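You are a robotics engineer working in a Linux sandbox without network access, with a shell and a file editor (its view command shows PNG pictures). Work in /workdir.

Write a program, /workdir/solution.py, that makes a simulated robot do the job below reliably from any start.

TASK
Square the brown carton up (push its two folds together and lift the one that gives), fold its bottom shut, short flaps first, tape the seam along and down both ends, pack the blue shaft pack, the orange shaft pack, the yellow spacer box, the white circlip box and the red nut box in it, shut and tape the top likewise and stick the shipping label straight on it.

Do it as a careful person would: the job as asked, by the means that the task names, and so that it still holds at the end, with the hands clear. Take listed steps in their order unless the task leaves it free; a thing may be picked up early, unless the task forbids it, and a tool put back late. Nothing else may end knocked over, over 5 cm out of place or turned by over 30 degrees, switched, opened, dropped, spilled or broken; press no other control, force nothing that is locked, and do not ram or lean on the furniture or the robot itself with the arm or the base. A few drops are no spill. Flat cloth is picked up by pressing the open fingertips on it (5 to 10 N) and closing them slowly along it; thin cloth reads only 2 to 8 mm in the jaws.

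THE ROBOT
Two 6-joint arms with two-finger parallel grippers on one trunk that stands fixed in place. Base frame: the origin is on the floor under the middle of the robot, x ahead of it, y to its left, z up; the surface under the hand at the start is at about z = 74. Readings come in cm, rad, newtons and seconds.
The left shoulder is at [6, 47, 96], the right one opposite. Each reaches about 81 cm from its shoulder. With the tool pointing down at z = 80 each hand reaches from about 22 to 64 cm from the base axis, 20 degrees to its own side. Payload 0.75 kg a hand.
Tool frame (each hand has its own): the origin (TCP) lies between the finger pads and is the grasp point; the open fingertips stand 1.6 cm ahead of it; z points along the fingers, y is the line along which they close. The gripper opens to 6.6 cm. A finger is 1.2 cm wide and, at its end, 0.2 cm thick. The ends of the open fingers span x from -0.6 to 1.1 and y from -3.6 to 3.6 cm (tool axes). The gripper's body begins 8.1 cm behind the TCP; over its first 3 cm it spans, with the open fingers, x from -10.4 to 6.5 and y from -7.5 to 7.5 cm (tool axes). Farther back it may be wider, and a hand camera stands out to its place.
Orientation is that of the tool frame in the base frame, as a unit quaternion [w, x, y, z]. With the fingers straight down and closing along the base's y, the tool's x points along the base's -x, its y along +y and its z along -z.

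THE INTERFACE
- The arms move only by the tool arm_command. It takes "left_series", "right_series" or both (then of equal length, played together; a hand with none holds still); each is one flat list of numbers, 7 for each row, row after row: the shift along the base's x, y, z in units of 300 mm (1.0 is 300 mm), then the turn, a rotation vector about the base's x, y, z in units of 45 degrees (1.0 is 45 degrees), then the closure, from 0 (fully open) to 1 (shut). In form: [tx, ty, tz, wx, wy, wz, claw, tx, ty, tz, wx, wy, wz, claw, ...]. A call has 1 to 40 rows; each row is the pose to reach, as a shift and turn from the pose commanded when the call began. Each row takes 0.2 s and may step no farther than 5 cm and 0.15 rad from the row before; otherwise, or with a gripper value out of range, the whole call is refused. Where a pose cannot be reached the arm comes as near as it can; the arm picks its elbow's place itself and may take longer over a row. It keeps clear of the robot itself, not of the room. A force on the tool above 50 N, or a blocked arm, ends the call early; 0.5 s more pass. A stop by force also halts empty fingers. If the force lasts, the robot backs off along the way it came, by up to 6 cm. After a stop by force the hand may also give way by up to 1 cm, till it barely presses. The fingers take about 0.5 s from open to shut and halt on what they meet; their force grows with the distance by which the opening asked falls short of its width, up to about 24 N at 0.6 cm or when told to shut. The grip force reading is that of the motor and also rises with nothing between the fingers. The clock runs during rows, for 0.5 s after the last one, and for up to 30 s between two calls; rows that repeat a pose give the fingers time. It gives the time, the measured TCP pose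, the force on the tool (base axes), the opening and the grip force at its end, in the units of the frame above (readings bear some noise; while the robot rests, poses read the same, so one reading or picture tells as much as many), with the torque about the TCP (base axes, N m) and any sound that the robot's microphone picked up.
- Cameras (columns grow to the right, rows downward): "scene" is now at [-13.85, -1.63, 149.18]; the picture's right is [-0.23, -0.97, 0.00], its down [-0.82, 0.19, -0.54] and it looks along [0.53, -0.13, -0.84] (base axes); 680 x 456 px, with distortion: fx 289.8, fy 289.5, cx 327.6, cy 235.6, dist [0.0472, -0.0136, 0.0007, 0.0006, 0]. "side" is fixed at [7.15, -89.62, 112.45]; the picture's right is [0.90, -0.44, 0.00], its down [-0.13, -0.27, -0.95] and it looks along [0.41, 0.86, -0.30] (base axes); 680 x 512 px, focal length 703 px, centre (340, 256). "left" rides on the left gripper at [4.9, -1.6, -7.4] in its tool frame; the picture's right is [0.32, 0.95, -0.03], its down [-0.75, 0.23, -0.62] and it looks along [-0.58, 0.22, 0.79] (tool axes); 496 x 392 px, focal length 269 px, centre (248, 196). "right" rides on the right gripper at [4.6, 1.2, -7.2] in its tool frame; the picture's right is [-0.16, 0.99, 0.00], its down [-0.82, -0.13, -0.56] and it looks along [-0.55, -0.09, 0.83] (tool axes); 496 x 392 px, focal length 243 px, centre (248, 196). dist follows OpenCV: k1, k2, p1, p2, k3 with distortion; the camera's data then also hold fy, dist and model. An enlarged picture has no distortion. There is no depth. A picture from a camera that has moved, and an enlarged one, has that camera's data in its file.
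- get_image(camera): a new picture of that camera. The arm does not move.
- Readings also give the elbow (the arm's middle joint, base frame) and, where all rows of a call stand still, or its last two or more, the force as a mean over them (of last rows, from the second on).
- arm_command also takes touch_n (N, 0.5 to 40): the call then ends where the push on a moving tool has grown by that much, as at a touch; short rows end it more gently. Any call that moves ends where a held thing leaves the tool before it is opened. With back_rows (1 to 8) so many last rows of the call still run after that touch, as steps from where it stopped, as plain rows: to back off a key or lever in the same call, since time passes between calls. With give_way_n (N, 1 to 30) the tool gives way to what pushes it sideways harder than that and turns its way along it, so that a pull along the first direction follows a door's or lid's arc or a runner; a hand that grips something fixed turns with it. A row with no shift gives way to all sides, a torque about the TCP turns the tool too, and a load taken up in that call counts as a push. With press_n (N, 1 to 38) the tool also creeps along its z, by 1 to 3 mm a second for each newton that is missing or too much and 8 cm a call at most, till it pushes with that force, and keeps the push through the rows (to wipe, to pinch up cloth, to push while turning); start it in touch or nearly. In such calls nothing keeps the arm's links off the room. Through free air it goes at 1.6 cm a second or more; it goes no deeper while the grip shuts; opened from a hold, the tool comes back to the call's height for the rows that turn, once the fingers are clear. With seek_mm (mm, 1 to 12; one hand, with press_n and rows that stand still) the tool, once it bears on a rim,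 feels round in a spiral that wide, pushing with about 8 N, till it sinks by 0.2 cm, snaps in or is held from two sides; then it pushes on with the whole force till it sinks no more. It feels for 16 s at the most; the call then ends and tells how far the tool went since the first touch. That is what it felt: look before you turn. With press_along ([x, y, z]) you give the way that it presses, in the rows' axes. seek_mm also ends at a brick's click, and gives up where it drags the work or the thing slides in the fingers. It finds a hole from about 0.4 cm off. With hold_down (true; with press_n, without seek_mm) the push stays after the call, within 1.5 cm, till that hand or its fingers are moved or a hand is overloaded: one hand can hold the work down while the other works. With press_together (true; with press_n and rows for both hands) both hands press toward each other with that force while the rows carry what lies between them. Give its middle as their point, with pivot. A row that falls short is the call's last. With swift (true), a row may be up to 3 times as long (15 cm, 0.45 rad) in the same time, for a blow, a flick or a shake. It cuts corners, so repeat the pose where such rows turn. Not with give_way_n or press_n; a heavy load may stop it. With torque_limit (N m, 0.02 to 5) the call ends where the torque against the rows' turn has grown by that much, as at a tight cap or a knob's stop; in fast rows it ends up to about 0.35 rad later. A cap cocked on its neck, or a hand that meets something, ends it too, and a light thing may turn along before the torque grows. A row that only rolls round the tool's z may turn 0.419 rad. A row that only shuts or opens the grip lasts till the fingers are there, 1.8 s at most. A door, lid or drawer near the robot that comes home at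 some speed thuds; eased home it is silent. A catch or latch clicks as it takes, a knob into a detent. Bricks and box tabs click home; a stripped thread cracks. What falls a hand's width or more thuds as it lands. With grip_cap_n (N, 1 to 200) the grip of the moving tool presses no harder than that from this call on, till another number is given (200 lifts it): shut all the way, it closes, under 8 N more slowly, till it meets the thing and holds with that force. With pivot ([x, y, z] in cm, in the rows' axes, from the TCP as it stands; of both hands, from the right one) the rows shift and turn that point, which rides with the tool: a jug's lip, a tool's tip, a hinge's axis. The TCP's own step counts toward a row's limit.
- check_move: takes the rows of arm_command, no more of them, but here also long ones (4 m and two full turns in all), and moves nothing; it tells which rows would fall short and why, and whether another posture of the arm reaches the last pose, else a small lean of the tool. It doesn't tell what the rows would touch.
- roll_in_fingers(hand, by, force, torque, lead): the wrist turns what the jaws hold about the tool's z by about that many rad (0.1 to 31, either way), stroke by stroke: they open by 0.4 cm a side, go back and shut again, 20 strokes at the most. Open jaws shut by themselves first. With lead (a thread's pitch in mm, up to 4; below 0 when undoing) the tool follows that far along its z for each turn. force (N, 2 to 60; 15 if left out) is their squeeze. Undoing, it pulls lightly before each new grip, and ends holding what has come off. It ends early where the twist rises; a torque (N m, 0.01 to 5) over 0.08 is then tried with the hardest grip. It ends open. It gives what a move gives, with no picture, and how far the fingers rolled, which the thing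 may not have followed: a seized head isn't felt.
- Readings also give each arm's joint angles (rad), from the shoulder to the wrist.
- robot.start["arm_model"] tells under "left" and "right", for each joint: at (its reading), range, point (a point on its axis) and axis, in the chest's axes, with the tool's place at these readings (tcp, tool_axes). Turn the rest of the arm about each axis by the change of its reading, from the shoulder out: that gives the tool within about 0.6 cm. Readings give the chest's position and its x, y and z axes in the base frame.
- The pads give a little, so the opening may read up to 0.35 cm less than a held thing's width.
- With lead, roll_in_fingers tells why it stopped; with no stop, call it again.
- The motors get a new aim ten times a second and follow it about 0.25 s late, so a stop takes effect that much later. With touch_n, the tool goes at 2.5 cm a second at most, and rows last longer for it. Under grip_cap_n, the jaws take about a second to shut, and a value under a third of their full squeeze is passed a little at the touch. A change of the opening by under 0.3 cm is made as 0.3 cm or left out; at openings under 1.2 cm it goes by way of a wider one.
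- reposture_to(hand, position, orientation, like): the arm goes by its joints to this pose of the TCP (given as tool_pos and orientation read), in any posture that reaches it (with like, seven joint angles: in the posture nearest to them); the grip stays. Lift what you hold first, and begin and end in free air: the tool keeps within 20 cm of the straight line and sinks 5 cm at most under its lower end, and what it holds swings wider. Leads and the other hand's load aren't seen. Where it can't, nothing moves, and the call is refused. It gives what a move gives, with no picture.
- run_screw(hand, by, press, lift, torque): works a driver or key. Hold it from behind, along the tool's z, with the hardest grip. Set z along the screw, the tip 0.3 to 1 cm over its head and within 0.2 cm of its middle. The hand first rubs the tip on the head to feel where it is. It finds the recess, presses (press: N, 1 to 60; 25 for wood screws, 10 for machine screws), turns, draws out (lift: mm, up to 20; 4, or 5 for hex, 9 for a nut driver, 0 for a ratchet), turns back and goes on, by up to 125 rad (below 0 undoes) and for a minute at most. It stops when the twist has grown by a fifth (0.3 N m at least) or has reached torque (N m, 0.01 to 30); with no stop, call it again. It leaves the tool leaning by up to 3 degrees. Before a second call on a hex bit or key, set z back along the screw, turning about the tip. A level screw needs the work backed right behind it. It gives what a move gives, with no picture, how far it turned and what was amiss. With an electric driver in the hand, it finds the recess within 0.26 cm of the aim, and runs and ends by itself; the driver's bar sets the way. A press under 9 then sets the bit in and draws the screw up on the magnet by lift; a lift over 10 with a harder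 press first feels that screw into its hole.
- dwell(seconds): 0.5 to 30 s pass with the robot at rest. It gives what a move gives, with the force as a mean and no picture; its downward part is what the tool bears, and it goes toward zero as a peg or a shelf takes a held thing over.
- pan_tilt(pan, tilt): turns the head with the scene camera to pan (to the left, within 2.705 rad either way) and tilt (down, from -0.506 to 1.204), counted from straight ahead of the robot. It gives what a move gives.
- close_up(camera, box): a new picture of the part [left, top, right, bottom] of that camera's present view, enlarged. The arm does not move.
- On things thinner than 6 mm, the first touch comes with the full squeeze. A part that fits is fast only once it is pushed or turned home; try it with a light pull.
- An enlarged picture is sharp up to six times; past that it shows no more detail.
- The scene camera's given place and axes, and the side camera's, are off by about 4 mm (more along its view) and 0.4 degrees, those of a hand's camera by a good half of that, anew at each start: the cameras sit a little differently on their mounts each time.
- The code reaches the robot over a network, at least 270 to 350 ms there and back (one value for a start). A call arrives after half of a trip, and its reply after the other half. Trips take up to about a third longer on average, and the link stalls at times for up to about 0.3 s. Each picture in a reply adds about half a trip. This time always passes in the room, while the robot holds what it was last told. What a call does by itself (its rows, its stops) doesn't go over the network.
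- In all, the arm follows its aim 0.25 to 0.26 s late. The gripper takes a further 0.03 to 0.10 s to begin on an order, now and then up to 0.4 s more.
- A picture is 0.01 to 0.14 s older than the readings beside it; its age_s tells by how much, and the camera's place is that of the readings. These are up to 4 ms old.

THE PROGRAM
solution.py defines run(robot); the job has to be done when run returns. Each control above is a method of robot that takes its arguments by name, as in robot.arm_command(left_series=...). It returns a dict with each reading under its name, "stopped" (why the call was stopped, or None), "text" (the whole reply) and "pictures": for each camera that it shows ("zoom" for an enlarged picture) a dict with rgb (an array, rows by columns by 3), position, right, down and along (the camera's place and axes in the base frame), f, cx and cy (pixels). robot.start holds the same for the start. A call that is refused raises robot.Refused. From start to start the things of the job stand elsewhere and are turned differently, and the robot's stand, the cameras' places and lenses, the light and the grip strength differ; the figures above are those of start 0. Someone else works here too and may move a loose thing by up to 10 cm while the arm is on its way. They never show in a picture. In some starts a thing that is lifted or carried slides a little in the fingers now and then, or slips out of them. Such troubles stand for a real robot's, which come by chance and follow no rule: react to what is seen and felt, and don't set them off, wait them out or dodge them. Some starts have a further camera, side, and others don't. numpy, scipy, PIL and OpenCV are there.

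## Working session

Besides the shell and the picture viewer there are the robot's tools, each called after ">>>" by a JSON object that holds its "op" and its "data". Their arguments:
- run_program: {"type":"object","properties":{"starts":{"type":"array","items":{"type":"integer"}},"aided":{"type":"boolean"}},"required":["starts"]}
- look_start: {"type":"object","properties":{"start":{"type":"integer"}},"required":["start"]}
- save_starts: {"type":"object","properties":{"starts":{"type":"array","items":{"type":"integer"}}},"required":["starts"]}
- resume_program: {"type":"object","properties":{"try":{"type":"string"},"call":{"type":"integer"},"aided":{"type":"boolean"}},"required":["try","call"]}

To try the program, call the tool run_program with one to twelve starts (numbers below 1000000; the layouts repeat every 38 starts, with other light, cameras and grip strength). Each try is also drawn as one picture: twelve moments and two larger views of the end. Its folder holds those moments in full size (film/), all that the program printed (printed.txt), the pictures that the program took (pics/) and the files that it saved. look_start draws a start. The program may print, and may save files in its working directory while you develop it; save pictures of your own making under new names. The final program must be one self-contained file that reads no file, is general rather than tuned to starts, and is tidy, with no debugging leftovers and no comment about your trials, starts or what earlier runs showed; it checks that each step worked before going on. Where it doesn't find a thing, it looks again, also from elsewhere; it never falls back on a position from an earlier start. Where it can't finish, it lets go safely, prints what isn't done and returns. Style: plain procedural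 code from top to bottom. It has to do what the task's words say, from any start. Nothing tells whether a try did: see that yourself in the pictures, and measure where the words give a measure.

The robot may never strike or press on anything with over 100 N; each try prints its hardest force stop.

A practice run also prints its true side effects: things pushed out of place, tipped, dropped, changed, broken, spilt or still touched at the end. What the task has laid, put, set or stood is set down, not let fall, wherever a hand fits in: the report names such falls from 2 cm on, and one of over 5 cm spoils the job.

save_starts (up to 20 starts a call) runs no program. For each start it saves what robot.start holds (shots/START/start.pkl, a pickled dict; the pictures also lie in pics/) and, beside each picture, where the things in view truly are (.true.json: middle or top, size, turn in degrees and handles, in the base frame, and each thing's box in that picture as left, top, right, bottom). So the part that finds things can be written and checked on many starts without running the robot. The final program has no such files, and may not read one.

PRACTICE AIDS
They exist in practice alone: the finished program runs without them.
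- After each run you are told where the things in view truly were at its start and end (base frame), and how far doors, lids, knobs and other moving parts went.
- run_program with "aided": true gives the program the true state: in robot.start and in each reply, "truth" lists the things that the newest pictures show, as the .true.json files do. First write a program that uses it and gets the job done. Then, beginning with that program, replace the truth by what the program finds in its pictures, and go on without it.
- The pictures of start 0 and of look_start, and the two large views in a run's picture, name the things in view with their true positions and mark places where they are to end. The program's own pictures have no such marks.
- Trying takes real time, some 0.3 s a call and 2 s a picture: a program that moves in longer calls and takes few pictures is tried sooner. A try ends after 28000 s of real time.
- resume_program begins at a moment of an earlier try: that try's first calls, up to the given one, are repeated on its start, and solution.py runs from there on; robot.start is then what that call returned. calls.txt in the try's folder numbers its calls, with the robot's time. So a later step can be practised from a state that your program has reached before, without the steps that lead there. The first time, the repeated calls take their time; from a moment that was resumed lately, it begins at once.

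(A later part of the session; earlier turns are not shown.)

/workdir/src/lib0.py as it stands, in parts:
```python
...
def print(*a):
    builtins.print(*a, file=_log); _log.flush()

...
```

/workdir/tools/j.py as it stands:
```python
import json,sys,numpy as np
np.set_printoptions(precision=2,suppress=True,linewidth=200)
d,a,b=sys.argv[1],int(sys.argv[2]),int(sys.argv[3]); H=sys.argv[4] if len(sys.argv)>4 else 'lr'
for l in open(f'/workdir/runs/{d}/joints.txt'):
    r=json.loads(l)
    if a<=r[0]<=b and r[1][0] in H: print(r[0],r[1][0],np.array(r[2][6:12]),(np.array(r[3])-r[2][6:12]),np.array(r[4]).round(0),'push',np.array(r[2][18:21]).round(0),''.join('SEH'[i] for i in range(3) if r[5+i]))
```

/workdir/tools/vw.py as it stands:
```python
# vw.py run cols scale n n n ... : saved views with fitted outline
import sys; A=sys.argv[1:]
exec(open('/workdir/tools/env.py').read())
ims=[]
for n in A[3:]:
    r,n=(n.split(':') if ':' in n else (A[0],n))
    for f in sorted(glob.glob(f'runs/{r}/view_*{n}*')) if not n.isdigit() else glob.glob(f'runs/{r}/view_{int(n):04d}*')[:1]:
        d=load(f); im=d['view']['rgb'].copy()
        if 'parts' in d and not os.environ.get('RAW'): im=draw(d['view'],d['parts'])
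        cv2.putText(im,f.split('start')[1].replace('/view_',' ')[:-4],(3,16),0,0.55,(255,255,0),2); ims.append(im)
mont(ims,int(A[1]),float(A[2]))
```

```bash
cd /workdir && for d in runs/110_* runs/109_* runs/105_* runs/097_*; do echo -n "$(basename $d | sed 's/start//'):$(grep -c '^[0-9]* push ' $d/log.txt) "; done; echo; awk '$1>=283 && $1<=345' runs/109_start24/log.txt | cut -c1-165 | grep -v ' carton (\|CKPT trouble' | head -14; python3 tools/j.py 110_start24 237 241; python3 tools/j.py 110_start24 303 305;  RAW=1 python3 tools/vw.py 110_start24 2 0.9 240 262 284 306
```

```text
110_11:1 110_17:1 110_24:9 110_25:2 110_26:1 110_27:1 110_31:2 110_32:2 110_34:1 110_35:1 110_37:2 110_44:1 109_11:0 109_17:2 109_18:2 109_22:1 109_24:2 109_27:1 109_29:1 109_30:1 109_4:1 109_44:1 109_50:2 109_54:1 105_0:1 105_11:1 105_12:1 105_13:1 105_14:1 105_16:1 105_25:2 105_26:1 105_4:1 105_6:2 105_8:1 105_9:1 097_1:1 097_11:0 097_15:1 097_2:1 097_20:1 097_21:2 097_23:1 097_25:2 097_26:1 097_28:2 097_33:1 097_5:1 
299 carton fit [  42.12   -2.98 -103.7     2.48   -0.26] 1.00 0.86
299 roomiest 1.56 (25 0) 3.21 33 1.61 2
303 carton fit [  42.09   -3.01 -103.93    2.17    0.2 ] 1.00 0.83
304 touch 0.00 -0.14 -0.09
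305 push 15 -0.12 -0.14 (-0.02 0.02)
307 carton fit [  40.38   -4.13 -101.06   -5.22    3.16] 1.00 0.72
321 carton fit [  40.46   -4.23 -101.25    2.19    0.22] 1.00 0.82
321 roomiest 1.79 (25 0) 3.66 33 2.30 0
325 carton fit [  40.44   -4.24 -101.23    2.15    0.19] 1.00 0.79
326 touch -0.15 -0.13 -0.32
327 push 15 -0.18 -0.39 (-0.02 0.00)
329 carton fit [  40.85   -4.   -101.87   14.7     0.27] 1.00 0.77
332 forked l p [40.48 -2.94 74.9 ] dp [-0.2   0.21 -0.45] dR [ 0.5 -0.  -0.2] F [ 3.1 -1.6 -0.2] w 0.0
332 forked r p [ 33.96 -25.86  90.09] dp [-0.1   0.21  0.32] dR [ 0.6 -0.1 -0.1] F [-8.5 -5.6 11.6] w 6.6
237 l [ 0.89  0.98  1.05  0.2   0.85 -0.81] [-0.   -0.01  0.01 -0.01  0.01  0.01] [-14.  22.  10.] push [0. 0. 0.] E
237 r [-0.37  0.33  2.56  1.13  0.63 -2.73] [ 0.   -0.   -0.   -0.01 -0.    0.01] [ 4. -5.  2.] push [0. 0. 0.] E
238 l [ 0.89  0.98  1.05  0.2   0.85 -0.81] [-0.   -0.01 -0.01 -0.01  0.01  0.01] [-6. 22.  5.] push [ -4. -14.   0.] E
238 r [-0.37  0.33  2.56  1.13  0.63 -2.73] [ 0.01 -0.    0.    0.01 -0.    0.01] [  0. -12.   1.] push [ 4. 14.  0.] E
239 l [ 0.89  0.98  1.05  0.2   0.85 -0.81] [ 0.04 -0.   -0.01  0.01  0.    0.01] [-8. 11.  2.] push [ -4. -14.   0.] E
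239 r [-0.35  0.16  2.56  0.97  0.71 -2.51] [ 0.02 -0.    0.    0.    0.01  0.01] [ 7. -2. -6.] push [ 4. 14.  0.] E
241 l [ 0.89  0.98  1.05  0.2   0.85 -0.81] [ 0.01 -0.   -0.01 -0.    0.    0.  ] [ 5. -5.  3.] push [-0. -0.  0.] E
241 r [-0.37  0.29  2.56  1.09  0.65 -2.68] [-0.  0.  0. -0. -0.  0.] [-4.  1.  5.] push [0. 0. 0.] E
303 l [ 0.98  1.    1.02  0.23  0.89 -0.92] [-0.   -0.01  0.   -0.01  0.01  0.01] [-12.  22.  10.] push [0. 0. 0.] E
303 r [-0.51  0.39  2.39  0.82  0.76 -2.69] [ 0.  0. -0. -0. -0.  0.] [ 6. -5. -6.] push [0. 0. 0.] E
304 l [ 0.98  1.    1.02  0.23  0.89 -0.92] [-0.   -0.   -0.01 -0.01  0.01  0.01] [-7. 27.  5.] push [ -2. -15.   0.] E
304 r [-0.51  0.39  2.39  0.82  0.76 -2.69] [ 0.   -0.    0.    0.   -0.01  0.  ] [  5. -17.  -4.] push [ 2. 15.  0.] E
305 l [ 0.98  1.    1.02  0.23  0.89 -0.92] [ 0.03 -0.   -0.01  0.   -0.    0.01] [-4.  6.  2.] push [ -2. -15.   0.] E
305 r [-0.49  0.26  2.4   0.75  0.85 -2.56] [0.03 0.01 0.01 0.01 0.01 0.01] [ 5. -3. -7.] push [ 2. 15.  0.] E
```

View /workdir/v/a.png

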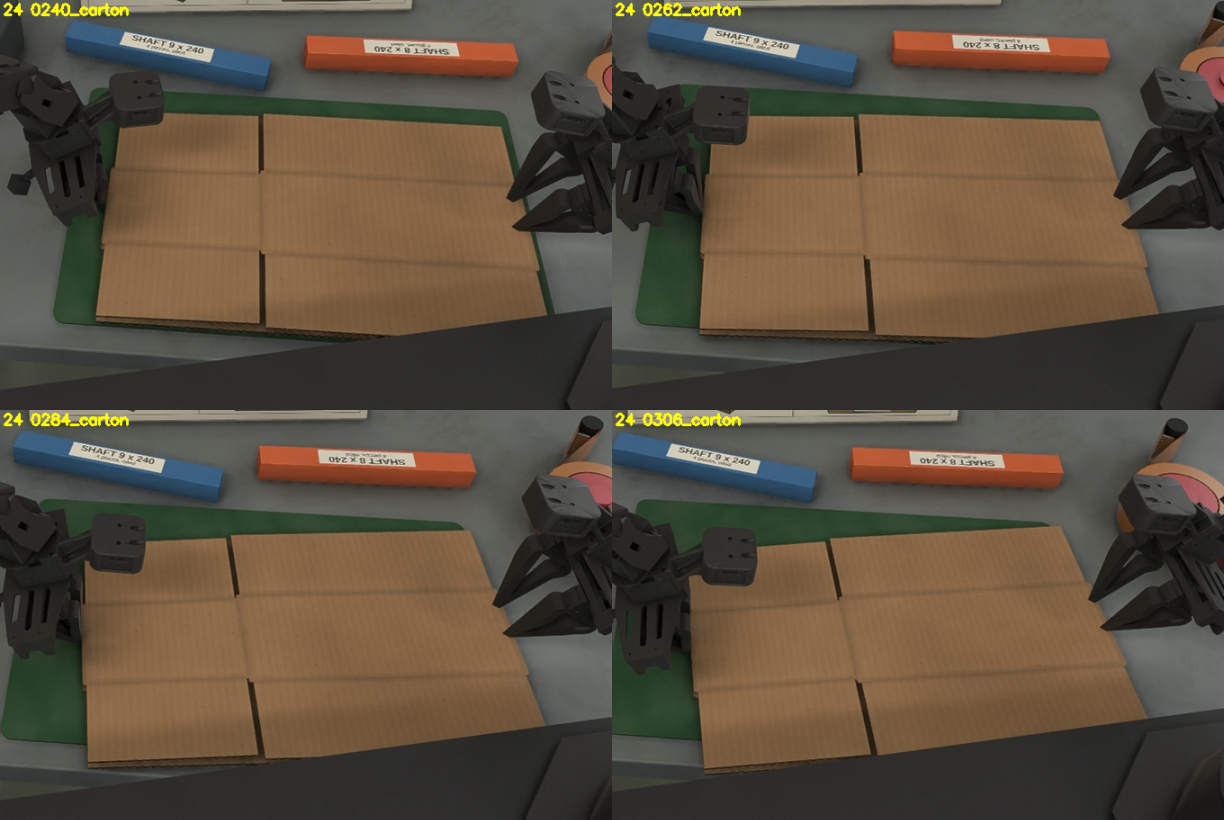

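```bash
cd /workdir && cat > /tmp/a.py <<'E'
import re,glob,numpy as np,collections
R=[]
for f in sorted(glob.glob('runs/1*/log.txt')+glob.glob('runs/09[0-9]*/log.txt')):
    L=[l for l in open(f).read().split('\n') if ' carton (' not in l]
    for i,l in enumerate(L):
        m=re.match(r'\d+ push (\d+) (\S+) (\S+) \((\S+) (\S+)\)',l)
        if m:
            t=L[i-1].split(); c=re.search(r'carton fit \[(.*?)\]',L[i+1]); c0=[re.search(r'carton fit \[(.*?)\]',k) for k in L[i-4:i]]; c0=[k for k in c0 if k]
            if not c or not c0: continue
            n=[float(x) for x in c[1].split()]; n0=[float(x) for x in c0[-1][1].split()]
            R.append((float(m[3]),f.split('/')[1].replace('start',''),m[1],t[2],round(float(m[4])+float(m[5]),1),'OK' if n[3]>9 else 'fail',round(n[3]),round(n[4]),round(np.hypot(n[0]-n0[0],n[1]-n0[1]),1)))
R.sort()
print(' '.join(f'{r[0]:.2f}' for r in R if r[5]=='OK'))
for r in R:
    if r[5]!='OK': print(*r)
E
python3 /tmp/a.py
```

```text
-0.69 -0.55 -0.54 -0.54 -0.54 -0.49 -0.49 -0.49 -0.48 -0.45 -0.45 -0.44 -0.44 -0.42 -0.42 -0.41 -0.40 -0.40 -0.39 -0.39 -0.38 -0.38 -0.37 -0.36 -0.35 -0.35 -0.34 -0.34 -0.33 -0.32 -0.32 -0.32 -0.31 -0.31 -0.31 -0.30 -0.30 -0.29 -0.29 -0.28 -0.28 -0.27 -0.26 -0.26 -0.26 -0.25 -0.24 -0.24 -0.24 -0.23 -0.22 -0.21 -0.21 -0.20 -0.19 -0.19 -0.18 -0.18 -0.16 -0.16 -0.13 -0.13 -0.08
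-0.53 109_17 15 0.00 -0.1 fail 2 6 0.5
-0.34 097_21 15 0.00 -0.0 fail 1 0 2.0
-0.32 095_10 15 -0.15 -0.2 fail 2 0 2.2
-0.31 110_24 15 -0.15 -0.1 fail 3 0 1.8
-0.3 110_24 15 -0.30 -0.0 fail 3 0 1.8
-0.23 109_50 15 0.00 -0.2 fail 2 0 2.1
-0.22 110_24 22 -0.15 -0.1 fail -3 1 1.4
-0.22 110_31 15 0.00 -0.1 fail -5 3 2.2
-0.2 095_3 15 0.00 -0.1 fail -5 3 1.6
-0.19 097_28 15 0.00 -0.2 fail 2 0 1.0
-0.14 109_24 15 0.00 0.0 fail -5 3 2.0
-0.11 110_32 15 0.00 -0.1 fail 2 0 1.0
-0.07 110_24 22 0.00 -0.1 fail -2 2 2.0
-0.06 110_24 15 0.00 0.1 fail -4 3 2.3
-0.06 110_37 15 0.00 0.4 fail -4 3 2.0
-0.05 109_18 15 0.00 -0.2 fail 2 0 1.5
-0.02 095_10 15 0.00 0.6 fail 3 0 2.5
-0.02 105_6 15 0.00 0.1 fail -3 2 1.0
-0.01 105_25 15 0.00 -0.2 fail 2 0 0.4
0.04 097_25 15 0.00 -0.3 fail 2 0 0.6
0.04 110_24 22 0.15 -0.1 fail -2 2 1.3
0.08 110_25 15 0.00 -0.2 fail 3 0 0.6
0.14 095_10 15 0.15 0.0 fail 2 0 2.4
0.14 110_24 15 0.15 0.2 fail -5 3 2.2
0.17 096_20 15 0.00 0.7 fail -5 3 0.5
0.27 110_24 15 0.30 0.3 fail 3 0 1.6
```

```bash
cd /workdir && cat prog/g_carry.py; python3 tools/j.py 110_start24 193 195; python3 tools/j.py 110_start24 216 219
```

```text
# ------------------------------------------------------------------ carrying the carton

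def standing_frame(x, y, yaw):
    """Middle and axes of the standing carton: on its open flaps or, once it is turned over, on its bottom."""
    return np.array([x, y, world["table"] + MAT + (HINGE_HEIGHTS[0] + FLAP if world["lower flaps"] == OPEN else CARTON_HALF[2])]), turn(Z, yaw)


def note_standing(place):
    things[CARTON] = (*standing_frame(*place), CARTON_HALF)
    solids[CARTON] = carton_blocks(*standing_frame(*place), world["upper flaps"], world["lower flaps"])


@contextlib.contextmanager
def carton_imagined(blocks):
    """For planning ahead, takes the carton to be these blocks."""
    present, solids[CARTON] = solids[CARTON], blocks
    yield
    solids[CARTON] = present


def see_standing(*likely_flaps, spread=12.0, least=0.57):
    """Looks at the standing carton; gives its middle, u and w, and notes the angles of its upper flaps."""
    middle, axes, _ = things[CARTON]
    numbers = fit_carton(lambda n: carton_blocks(*standing_frame(*n[:3]), np.minimum(n[4:], 92), world["lower flaps"], n[3]),
                         [np.array([*middle[:2], yaw_of(axes[:, 0]), 90, *flaps]) for flaps in likely_flaps or [world["upper flaps"]]],
                         [2, 2, 8, 3 if world["lower flaps"] == OPEN else 0.5] + [spread] * 4, least)
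    things[CARTON] = middle, axes, _ = (*standing_frame(*numbers[:3]), CARTON_HALF)
    world["upper flaps"] = np.minimum(numbers[4:], 90)
    return middle, axes[:, 0], axes[:, 1]


def see_shut():
    return see_standing(SHUT, spread=0.01, least=0.67)


def come_to_carton(plan, see=see_standing):
    """Takes hands to the start of the routes that plan() gives as {hand: poses}; anew if the carton was moved meanwhile."""
    for _ in range(4):
        routes, (middle, axes, half) = plan(), things[CARTON]
        for hand in routes:
            travel(hand, routes[hand])
        if axes[2, 2] > 0.5:
            see()
        else:
            see_lying(middle - HALF_LENGTH * axes[:, 0], axes[:, 0], [90])
        if shift_between(things[CARTON], (middle, axes, half)) < 0.8:
            return routes
    raise Trouble("the carton does not keep still")


def along(routes, first, last, **how):
    """Moves the hands along a stretch of {hand: poses}."""
    move(**how, **{hand: poses[first:last] for hand, poses in routes.items()})


def on_short_flap(hand, middle, axes, pitch, splay, back=0.0, opening=0.0):
    """The pose in which a hand pinches the upper short flap on its side, clear of the far flap."""
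    flap = turn(Y, -SIDE[hand] * splay)
    fingers = flap @ turn(X, -pitch) @ tool(-Z, x=-Y)
    tip = [-SIDE[hand] * END, np.interp(pitch, [0, 25, 37, 49], [0, 3, 1.8, 0]), HINGE_HEIGHTS[1]] + 4.9 * flap[:, 2]
    return middle + axes @ (tip + back * fingers[:, 2] / fingers[2, 2]), axes @ fingers, opening


def carrying_route(hand, goal, pitch, splay):
    """Poses that come at a short flap, lift the carton, stand it at the goal and leave it."""
    (middle, axes, _), lift = things[CARTON], 0.5 if world["packed"] else 1.5
    start, tilt = np.array([*middle[:2], yaw_of(axes[:, 0])]), 90 * (axes[2, 2] < 0.5)
    frames = [(middle + lift * Z, axes)]
    for t in np.linspace(0.1, 1, 10):
        place, level = standing_frame(*(start + t * (goal - start)))
        c, s = cos_sin(tilt * (1 - t))
        frames.append((place + (lift + CARTON_HALF[1] * s + (HINGE_HEIGHTS[0] + FLAP) * (c - 1)) * Z, level @ turn(X, tilt * (1 - t))))
    return ([on_short_flap(hand, middle, axes, pitch, splay, back, 5.8) for back in (4.6, 0)]
            + [on_short_flap(hand, *frame, pitch, splay) for frame in frames + [standing_frame(*goal)]]
            + [on_short_flap(hand, *standing_frame(*goal), angle, splay, back, 4.5) for angle, back in ((pitch, 0), (min(pitch, -10), 5.5))])


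def flap_grips():
    """Pitches and splays to pinch a short flap at, the easiest first."""
    best_pitch = 25 if things[CARTON][1][2, 2] < 0.5 else -5
    return sorted(itertools.product(range(-29, 50, 6), (10, 16, 4)), key=lambda grip: abs(grip[0] - best_pitch) + 3 * abs(grip[1] - 10))


def carry_by_flaps(goal):
    """Takes the lying or standing carton by its short flaps and stands it at the goal (x, y, yaw)."""
    def route_of(hand):
        route = functools.partial(carrying_route, hand, goal)
        return route(*roomiest(hand, flap_grips(), route, AT_WORK))

    routes = come_to_carton(lambda: {hand: route_of(hand) for hand in HANDS})
    along(routes, 1, 2)
    set_jaws(0, HANDS)
    show("pinch")  # dev
    if min(reading(hand, "width") for hand in HANDS) < 0.12:
        along({hand: poses[1::-1] for hand, poses in routes.items()}, 0, None)
        raise Trouble("a flap is not in the jaws")
    along(routes, 2, 3, step=0.4, push=dict.fromkeys(HANDS, (7 if world["packed"] else 0) * Z))
    along(routes, 3, -3, step=1.5, swing=5)
    show("carried"); look("scene"); angles()  # dev
    along(routes, -3, -2, step=0.4, push=dict.fromkeys(HANDS, 0 * Z))
    along(routes, -2, -1, hold=2)
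    along(routes, -1, None)
    note_standing(goal)
    see_standing()


def swing_end_nearer(hand):
    """Turns one end of the lying carton toward the robot by its flap. This is pinched low, or the fingers would catch the flap above."""
    def swung(angle):
        (middle, axes, _), swing = things[CARTON], turn(Z, SIDE[hand] * angle)
        return middle + 5 * SIDE[hand] * (axes - swing @ axes)[:, 0] - 2.5 * Z, swing @ axes

    def route(pitch):
        return [on_short_flap(hand, *swung(angle), pitch, 0, back, opening) for angle, back, opening
                in ((0, 4.6, 5.8), (0, 0, 5.8), (7, 0, 0), (14, 0, 0), (14, 0, 4.5), (14, 4.6, 4.5))]

    routes = come_to_carton(lambda: {hand: route(*roomiest(hand, zip((25, 31, 19, 37, 43, 49)), route, AT_WORK))})
    along(routes, 1, 2)
    set_jaws(0, [hand])
    along(routes, 2, 4, step=0.6, swing=3)
    set_jaws(4.5, [hand])
    look("scene"); angles("swung")  # dev
    along(routes, 5, None)
    middle, axes = swung(14)
    see_lying(middle - HALF_LENGTH * axes[:, 0], axes[:, 0], [90])


def stand_up():
    """Stands the lying carton on its top. If a hand does not reach its flap, the other one first turns the carton toward it."""
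    goal = world["packing place"]
    for hand in HANDS * 3:
        if most_room(hand, flap_grips(), functools.partial(carrying_route, hand, goal), AT_WORK, -1)[0] < -9:
            note("SWING", OTHER[hand])  # dev
            swing_end_nearer(OTHER[hand])
    carry_by_flaps(goal)
193 l [ 1.09  1.02  0.92 -0.07  0.91 -0.03] [ 0.   -0.01  0.01 -0.01 -0.   -0.  ] [-0. -1.  6.] push [0. 0. 0.] E
193 r [ 0.57  0.22  2.54  0.04  0.07 -0.05] [ 0.   -0.02  0.01  0.05  0.01 -0.05] [-3. -3. 23.] push [0. 0. 0.] E
194 l [ 1.09  1.02  0.92 -0.07  0.91 -0.03] [ 0.   -0.    0.01 -0.01  0.   -0.01] [-8. 18. 14.] push [ 0.  0. -6.] E
194 r [ 0.57  0.21  2.54  0.04  0.08 -0.05] [ 0.01 -0.01  0.01 -0.05 -0.    0.06] [ 2.  1. -0.] push [ 0.  0. -6.] E
195 l [ 1.08  0.93  1.11 -0.1   0.82  0.06] [ 0.01  0.04 -0.1   0.02  0.05 -0.06] [-8. 15.  2.] push [ 0.  0. -6.] SE
195 r [ 0.58  0.26  2.43  0.16  0.14 -0.24] [-0.01 -0.04  0.06 -0.06 -0.01  0.11] [ 8.  5. -1.] push [ 0.  0. -6.] SE
216 l [ 1.08  1.02  0.92 -0.07  0.91 -0.03] [ 0.   -0.01  0.01 -0.01 -0.01 -0.  ] [ 1. -1.  6.] push [0. 0. 0.] E
216 r [ 0.54  0.24  2.5   0.03  0.09 -0.05] [ 0.   -0.02  0.    0.03  0.01 -0.03] [-5. -5. 26.] push [0. 0. 0.] E
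217 l [ 1.08  1.02  0.92 -0.07  0.91 -0.03] [ 0.   -0.01  0.01 -0.01 -0.   -0.  ] [-4.  8. 12.] push [ 0.  0. -6.] E
217 r [ 0.54  0.23  2.5   0.03  0.1  -0.04] [ 0.01 -0.01  0.01 -0.04  0.    0.04] [ 8.  5. -2.] push [ 0.  0. -6.] E
218 l [ 1.07  0.89  1.19 -0.11  0.78  0.09] [ 0.    0.   -0.01 -0.    0.    0.01] [  9. -16.  -2.] push [ 0.  0. -6.] E
218 r [ 0.58  0.3   2.35  0.13  0.18 -0.21] [-0.   -0.01  0.01 -0.01  0.01  0.01] [-17. -16.  27.] push [ 0.  0. -6.] E
219 l [ 1.07  0.89  1.19 -0.11  0.78  0.09] [-0.    0.   -0.   -0.    0.    0.01] [  6. -12.  -4.] push [0. 0. 0.] E
219 r [ 0.58  0.3   2.35  0.13  0.18 -0.21] [-0.   -0.01 -0.   -0.01  0.02  0.01] [ -9. -10.  15.] push [0. 0. 0.] E
```

```bash
cd /workdir && wc -l prog/*.py && cat prog/f_square.py
```

```text
   610 prog/a_core.py
    54 prog/b_look.py
   122 prog/c_outline.py
   199 prog/d_things.py
    93 prog/dev.py
   191 prog/e_calibrate.py
   228 prog/f_square.py
   135 prog/g_carry.py
   141 prog/h_shut.py
   148 prog/i_take.py
   203 prog/j_tape.py
    48 prog/k_flip.py
   392 prog/l_pack.py
   108 prog/m_label.py
    65 prog/n_run.py
  2737 total
# ------------------------------------------------------------------ squaring the carton

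END, FLANK = HALF_LENGTH + BOARD / 2, HALF_WIDTH + BOARD / 2   # from the carton's middle to its walls
CARTON_HALF = np.array([HALF_LENGTH + BOARD, HALF_WIDTH + BOARD, HINGE_HEIGHTS[0] + BOARD / 2])
AT_WORK = (CARTON, *HANDS)                                     # what hands that work on the carton may come near
PAST_UPRIGHT = 101.0                                           # from this corner angle on, a push from above leans the carton over
ROOMY_FOLD = np.array([41.0, 8.0, 0.0])                        # with its left fold here, the flat carton suits both arms


def fit_carton(blocks, guesses, spread, least=0.57):
    """Fits blocks(numbers) to a new picture of the carton, and searches for it if need be. The numbers begin with x, y and yaw."""
    def shape(numbers):
        return as_parts(blocks(numbers))

    def fitted(border, groups):
        view = look_closely(np.vstack([part for group in groups for part in shape(group[0])]), border)
        fit = max((best_fit(view, "brown", hidden_part(view), shape, group, spread, 0.35) for group in groups), key=lambda fit: fit[1] * fit[2])
        dev_view("carton", view, parts=shape(fit[0]), guesses=guesses); note("carton fit", *fit); angles()  # dev
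        return fit[0], fit[1] * (fit[2] > 0.3)

    numbers, agreement = fitted(5, [[guess] for guess in guesses])
    if agreement < 0.7:
        steps = (0, 3.5, -3.5, 7, -7, 10.5, -10.5)
        shifts = np.pad(list(itertools.product(steps, steps, (0, 15, -15))), ((0, 0), (0, len(spread) - 3)))
        numbers, agreement = fitted(5, [[fitted(15, [guess + shifts for guess in guesses])[0]], [numbers]])
    if agreement < least:
        raise Trouble("the carton is not as expected")
    solids[CARTON] = blocks(numbers)
    return numbers


def lying_frame(x, y, yaw, corner_angle, tilt=0.0):
    """Middle and axes of the carton while it lies on a long wall with its left fold at x, y."""
    axes = turn(Z, yaw) @ turn(Y, -tilt) @ turn(X, 90)
    return [x, y, world["table"] + MAT + BOARD] + axes @ (HALF_LENGTH * X + HALF_WIDTH * heading(corner_angle)), axes


def see_lying(fold, u, likely_angles, tilts=(0,)):
    """Gives the lying carton's left fold, its u and the angle at that fold."""
    x, y, yaw, angle, _ = fit_carton(lambda n: carton_blocks(*lying_frame(*n), OPEN, OPEN, n[3]),
                                     [np.array([*fold[:2], yaw_of(u), angle, tilt]) for tilt in tilts for angle in likely_angles],
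                                     [2, 2, 8, 15, 0.3 + max(tilts)])
    things[CARTON], world["corner angle"] = (*lying_frame(x, y, yaw, angle), CARTON_HALF), angle
    return np.array([x, y, fold[2]]), heading(yaw), angle


def behind_left_fold(fold, u, up, slant, swivel):
    """The pose in which the left fingertips stand on the mat as a stop for the left fold."""
    toward = turn(Z, swivel) @ u
    return fold - 0.7 * u + (up - 0.5) * Z, tool(lean(toward, slant), x=-Z), 0


def leaving_left_fold(fold, u):
    return [behind_left_fold(fold - way * u, u, up, PAST_UPRIGHT - 44, 0) for way, up in ((2, 1.3), (3.5, 3), (6, 9))]


def right_fold(fold, u, angle):
    c, s = cos_sin(angle)
    return fold + 2 * (HALF_LENGTH + HALF_WIDTH * c) * u + 2 * HALF_WIDTH * s * Z


def against_right_fold(fold, u, angle, up, slant):
    """The pose in which both right fingertips push on the right fold."""
    rise = cos_sin(angle)[1]
    return right_fold(fold, u, angle) + (0.1 + 0.5 * rise) * u + (up - 0.5 * rise) * Z, tool(lean(-u, slant), x=u), 3.3


def astride_right_fold(fold, u, angle, up=0.0, swivel=50.0):
    """The pose with one right fingertip on the upper wall and the other behind the right wall."""
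    fingers = turn(Z, -swivel) @ turn(u, -18) @ tool(lean(-u, 33), x=u)
    behind = right_fold(fold, u, angle) + np.interp(angle, [78, 90, 135], [0.4, 0.7, 2.4]) * u + (up - 1.5) * Z
    return behind + FULL_OPENING / 2 * fingers[:, 1], fingers, FULL_OPENING


def raising_routes(fold, u, angle, slide, left_slant, swivel, right_slant):
    """{hand: poses} that open the carton to just past upright. Meanwhile it slides to the right, so that the left hand has room to lean back."""
    routes = {hand: [] for hand in HANDS}
    for t in np.linspace(0, 1, 14):
        rising, share = angle + t * (PAST_UPRIGHT - angle), min(1.5 * t, 1)
        place, up = fold + share * slide * u, np.interp(t, [0, 0.15, 1], [0, 0.7, 1.3])
        routes["left"].append(behind_left_fold(place - 0.4 * t * u, u, up, max(left_slant, rising - 44), (1 - share) * swivel))
        routes["right"].append(against_right_fold(place, u, rising, -0.15, right_slant) if rising < 54 else
                               astride_right_fold(place, u, rising, np.interp(rising, [80, 95], [0.7, 0]), np.interp(rising, [58, 78], [0, 50])))
    return routes


def squaring_plan(fold, u, angle):
    """The least room that the hands will have, and (slide, left slant, left swivel, right slant)."""
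    turns = sorted(itertools.product((20, 16, 25, 30, 36), (0, 20, -20, 40)), key=lambda pair: abs(pair[0] - 20) + abs(pair[1]) / 2)
    ignore = (*AT_WORK, "table")
    left_room, turned = most_room("left", [(max(slant, angle - 44), swivel) for slant, swivel in turns], lambda *turned: [
        behind_left_fold(fold + way * u, u, up, *turned) for way, up in ((-2, 6), (-1, 0), (1, 0))], ignore)
    right_room, (slant,) = most_room("right", [(33,), (29,), (38,), (25,)], lambda slant: [
        against_right_fold(fold + 1.5 * u, u, angle, up, slant) for up in (6, 0)], ignore)
    swept = np.array([fold + way * u + up * Z + side * np.cross(Z, u) for side in range(-13, 14, 2)
                      for way, up in [(-out, out) for out in range(12)] + [(way, 0) for way in range(16, 29, 2)]])
    rooms = {}
    for slide in range(0, 13, 2):
        routes, place = raising_routes(fold, u, angle, slide, *turned, slant), fold + slide * u
        routes["left"] += leaving_left_fold(place, u)
        routes["right"] += [astride_right_fold(place, u, *row) for row in ((135,), (84, 5))]
        rooms[slide] = min(gap_to(swept + slide * u, all_but(CARTON)).min(), *(room_along(hand, routes[hand][3:], ignore) for hand in HANDS))
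        if rooms[slide] > 1.5:
            break
    slide = max(rooms, key=rooms.get)
    note("roomiest", left_room, turned, right_room, slant, rooms[slide], slide)  # dev
    return min(left_room, right_room, rooms[slide]), (slide, *turned, slant)


def dragging_route(hand, places, slant, way, side, roll):
    """Poses that set a hand's pads on the flat carton, take it through the places (left fold, axes) and leave it."""
    fold, axes = places[0]
    away = unit((fold + axes @ [way, side, 0] - shoulder(hand)) * FLAT) @ axes
    fingers = tool(lean(away, slant), x=-away) @ turn(Z, roll)
    return [in_frame(place, [way, side, up], fingers, 4.0) for place, up in [(places[0], 7), *((place, 0.6) for place in places), (places[-1], 7)]]


def drag_to_roomier_place(fold, u, angle, room):
    """Slides the carton under the pads of both hands to where it is easier to open. Tells whether there was such a place."""
    rim = np.array([[way, side, 0] for way in np.linspace(0, 43, 23) for side in np.linspace(-13, 13, 14)])
    needed = min(gap_to(fold + rim @ turn(Z, yaw_of(u)).T, all_but(CARTON)).min() - 0.2, 1.0)
    for share, shift in itertools.product((0.3, 0.5, 0.7, 1.0), (0 * X, -3 * X, 3 * X, -5 * Y, 5 * Y)):
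        places = [(fold + t * (share * (ROOMY_FOLD - fold) * FLAT + shift), turn(Z, yaw_of(u) - t * share * (90 + yaw_of(u))))
                  for t in np.linspace(0, 1, 7)]
        if (min(gap_to(place + rim @ axes.T, all_but(CARTON)).min() for place, axes in places) >= needed
                and squaring_plan(places[-1][0], places[-1][1][:, 0], angle)[0] > max(room + 0.5, 0.3)):
            break
    else:
        return False
    spots = {"left": itertools.product((17, 22, 30), (3,), (-5, -10, 0, 5), (0, 40, -40)),
             "right": itertools.product((17,), (26, 21, 33), (0, 5, 9), (0, 40, -40))}
    routes = {hand: dragging_route(hand, places, *roomiest(hand, spots[hand], functools.partial(dragging_route, hand, places), (*AT_WORK, "table")))
              for hand in HANDS}
    for hand in HANDS:
        travel(hand, routes[hand])
    if length(see_lying(fold, u, [angle])[0] - fold) < 1:
        along(routes, 1, 2, step=0.8)
        short = {hand: max(pose_now(hand)[0][2] - pose_sent(hand)[0][2] - 0.1, 0) for hand in HANDS}
        note("drag", short, [reading(hand, "wrist_force") for hand in HANDS])  # dev
        routes = {hand: [(point + short[hand] * Z, *rest) for point, *rest in routes[hand]] for hand in HANDS}
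        along(routes, 1, 2, hold=4, push=dict.fromkeys(HANDS, -6 * Z))
        show("dragging")  # dev
        along(routes, 2, -1, step=1, swing=3)
        exert(left=0 * Z, right=0 * Z)
        along(routes, -1, None)
        things[CARTON] = (*lying_frame(*places[-1][0][:2], yaw_of(places[-1][1][:, 0]), angle), CARTON_HALF)
    return True


def take_folds(fold, u, angle, plan, height, force):
    """Brings the hands to the folds. Of a flat carton, they push these together and lift the right one.

    Gives the corner angle that the carton has then, or None if it has been moved or did not give.
    It gives only if the right fingertips push close to the crease; height is how far above it they aim.
    """
    first = {hand: poses[0] for hand, poses in raising_routes(fold, u, angle, *plan).items()}

    def at(hand, back, up=0.0):
        return first[hand][0] - SIDE[hand] * back * u + (up + height * (hand == "right")) * Z, *first[hand][1:]

    def lifted(more):
        return {"left": [first["left"]], "right": [against_right_fold(fold, u, angle + more, height - 0.15, plan[-1])]}

    for hand, poses in raising_routes(fold, u, angle, *plan).items():
        travel(hand, [at(hand, 1.3, 6)] + poses)
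    with_both(at, [(1.3, 2)])
    if length(see_lying(fold, u, [angle])[0] - fold) < 0.6:
        move(step=0.6, left=[at("left", back) for back in (0.5, 0, 0)], right=[at("right", back) for back in (1.4, 0.9, -0.1)])
        if angle > 12:
            return angle
        note("touch", height, pose_now("left")[0][2] - fold[2], pose_now("right")[0][2] - fold[2] - 0.56)  # dev
        exert(left=force * u, right=-force * u)
        note("push", force, pose_now("left")[0][2] - fold[2], pose_now("right")[0][2] - fold[2] - 0.56, [(pose_now(hand)[0] - pose_sent(hand)[0]) @ u * SIDE[hand] for hand in HANDS])  # dev
        if sum((pose_now(hand)[0] - pose_sent(hand)[0]) @ u * SIDE[hand] for hand in HANDS) < 1.8:
            move(step=0.5, **lifted(14))
            if see_lying(fold, u, angle + np.array([14, 0, 7, 22]), (0, 5))[2] > angle + 7:
                move(step=1, push={"left": 4 * u, "right": -4 * u}, **lifted(22))
                return angle + 22
        move(step=0.5, push=dict.fromkeys(HANDS, 0 * u), **lifted(3))
    with_both(at, [(1.3, 1), (1.3, 6)])
    return None


def raise_fold(fold, u, angle, plan):
    """Opens the carton between the hands until the right hand alone can hold it. Gives its left fold, u and corner angle."""
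    routes = raising_routes(fold, u, angle, *plan)
    along(routes, 1, 9, step=1, push={"left": u, "right": -u})
    along(routes, 9, None, step=0.6, push={"right": -8 * Z - 2 * u})
    show("forked")  # dev
    place = fold + plan[0] * u
    held = see_lying(place, u, (PAST_UPRIGHT, 70, 40), (0, 3))[2] > 93
    if not held:
        move(step=1, push={"right": 0 * Z}, right=[shifted("right", 6 * Z + u)])
    move(step=1, push={"left": 0 * u}, left=leaving_left_fold(place, u))
    park("left")
    return see_lying(place, u, (PAST_UPRIGHT, 115, 70, 40))


def lean_over(fold, u, angle, seconds):
    """The right hand, astride the right fold, leans the carton to the left as far as it goes until the creases have set."""
    move(step=0.8, push={"right": -4 * Z}, right=[astride_right_fold(fold, u, leaning) for leaning in np.linspace(angle + 4, 135, 8)])
    ask("dwell", seconds=seconds)
    look("scene"); angles("over"); show("over", ["right"])  # dev
    move(step=0.8, push={"right": 0 * Z}, right=[astride_right_fold(fold, u, leaning) for leaning in np.linspace(130, 90, 9)])
    move(step=1, right=[astride_right_fold(fold, u, 84, up) for up in (1, 5)])


def square_up():
    """Opens the flat carton, and folds it on past upright until it stays square."""
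    tries = list(zip((0, -0.15, 0.15, -0.3, 0.3) * 2, [15] * 5 + [22] * 5))
    for _ in range(len(tries)):
        (middle, axes, _), angle = things[CARTON], world["corner angle"]
        fold = (middle - (HALF_LENGTH + HALF_WIDTH * cos_sin(angle)[0]) * axes[:, 0]) * FLAT + (world["table"] + MAT + BOARD) * Z
        fold, u, angle = see_lying(fold, axes[:, 0], (angle, 90, 2, 22, 45, 70, 110))
        if angle > 86:
            return
        room, plan = squaring_plan(fold, u, angle)
        if room > 0.1 or angle > 30 or not drag_to_roomier_place(fold, u, angle, room):
            if room < -1:
                raise Trouble("the hands have no room at the carton's folds")
            height, force = tries.pop(0)
            opened = take_folds(fold, u, angle, plan, height - 0.5 * (12 < angle < 54), force)
            if opened:
                fold, u, held = raise_fold(fold, u, opened, plan)
                if held > 90:
                    lean_over(fold, u, held, 4 if angle < 65 else min(3 * (90 - angle), 30))
        free_hands()
    raise Trouble("the carton does not stay square")
```

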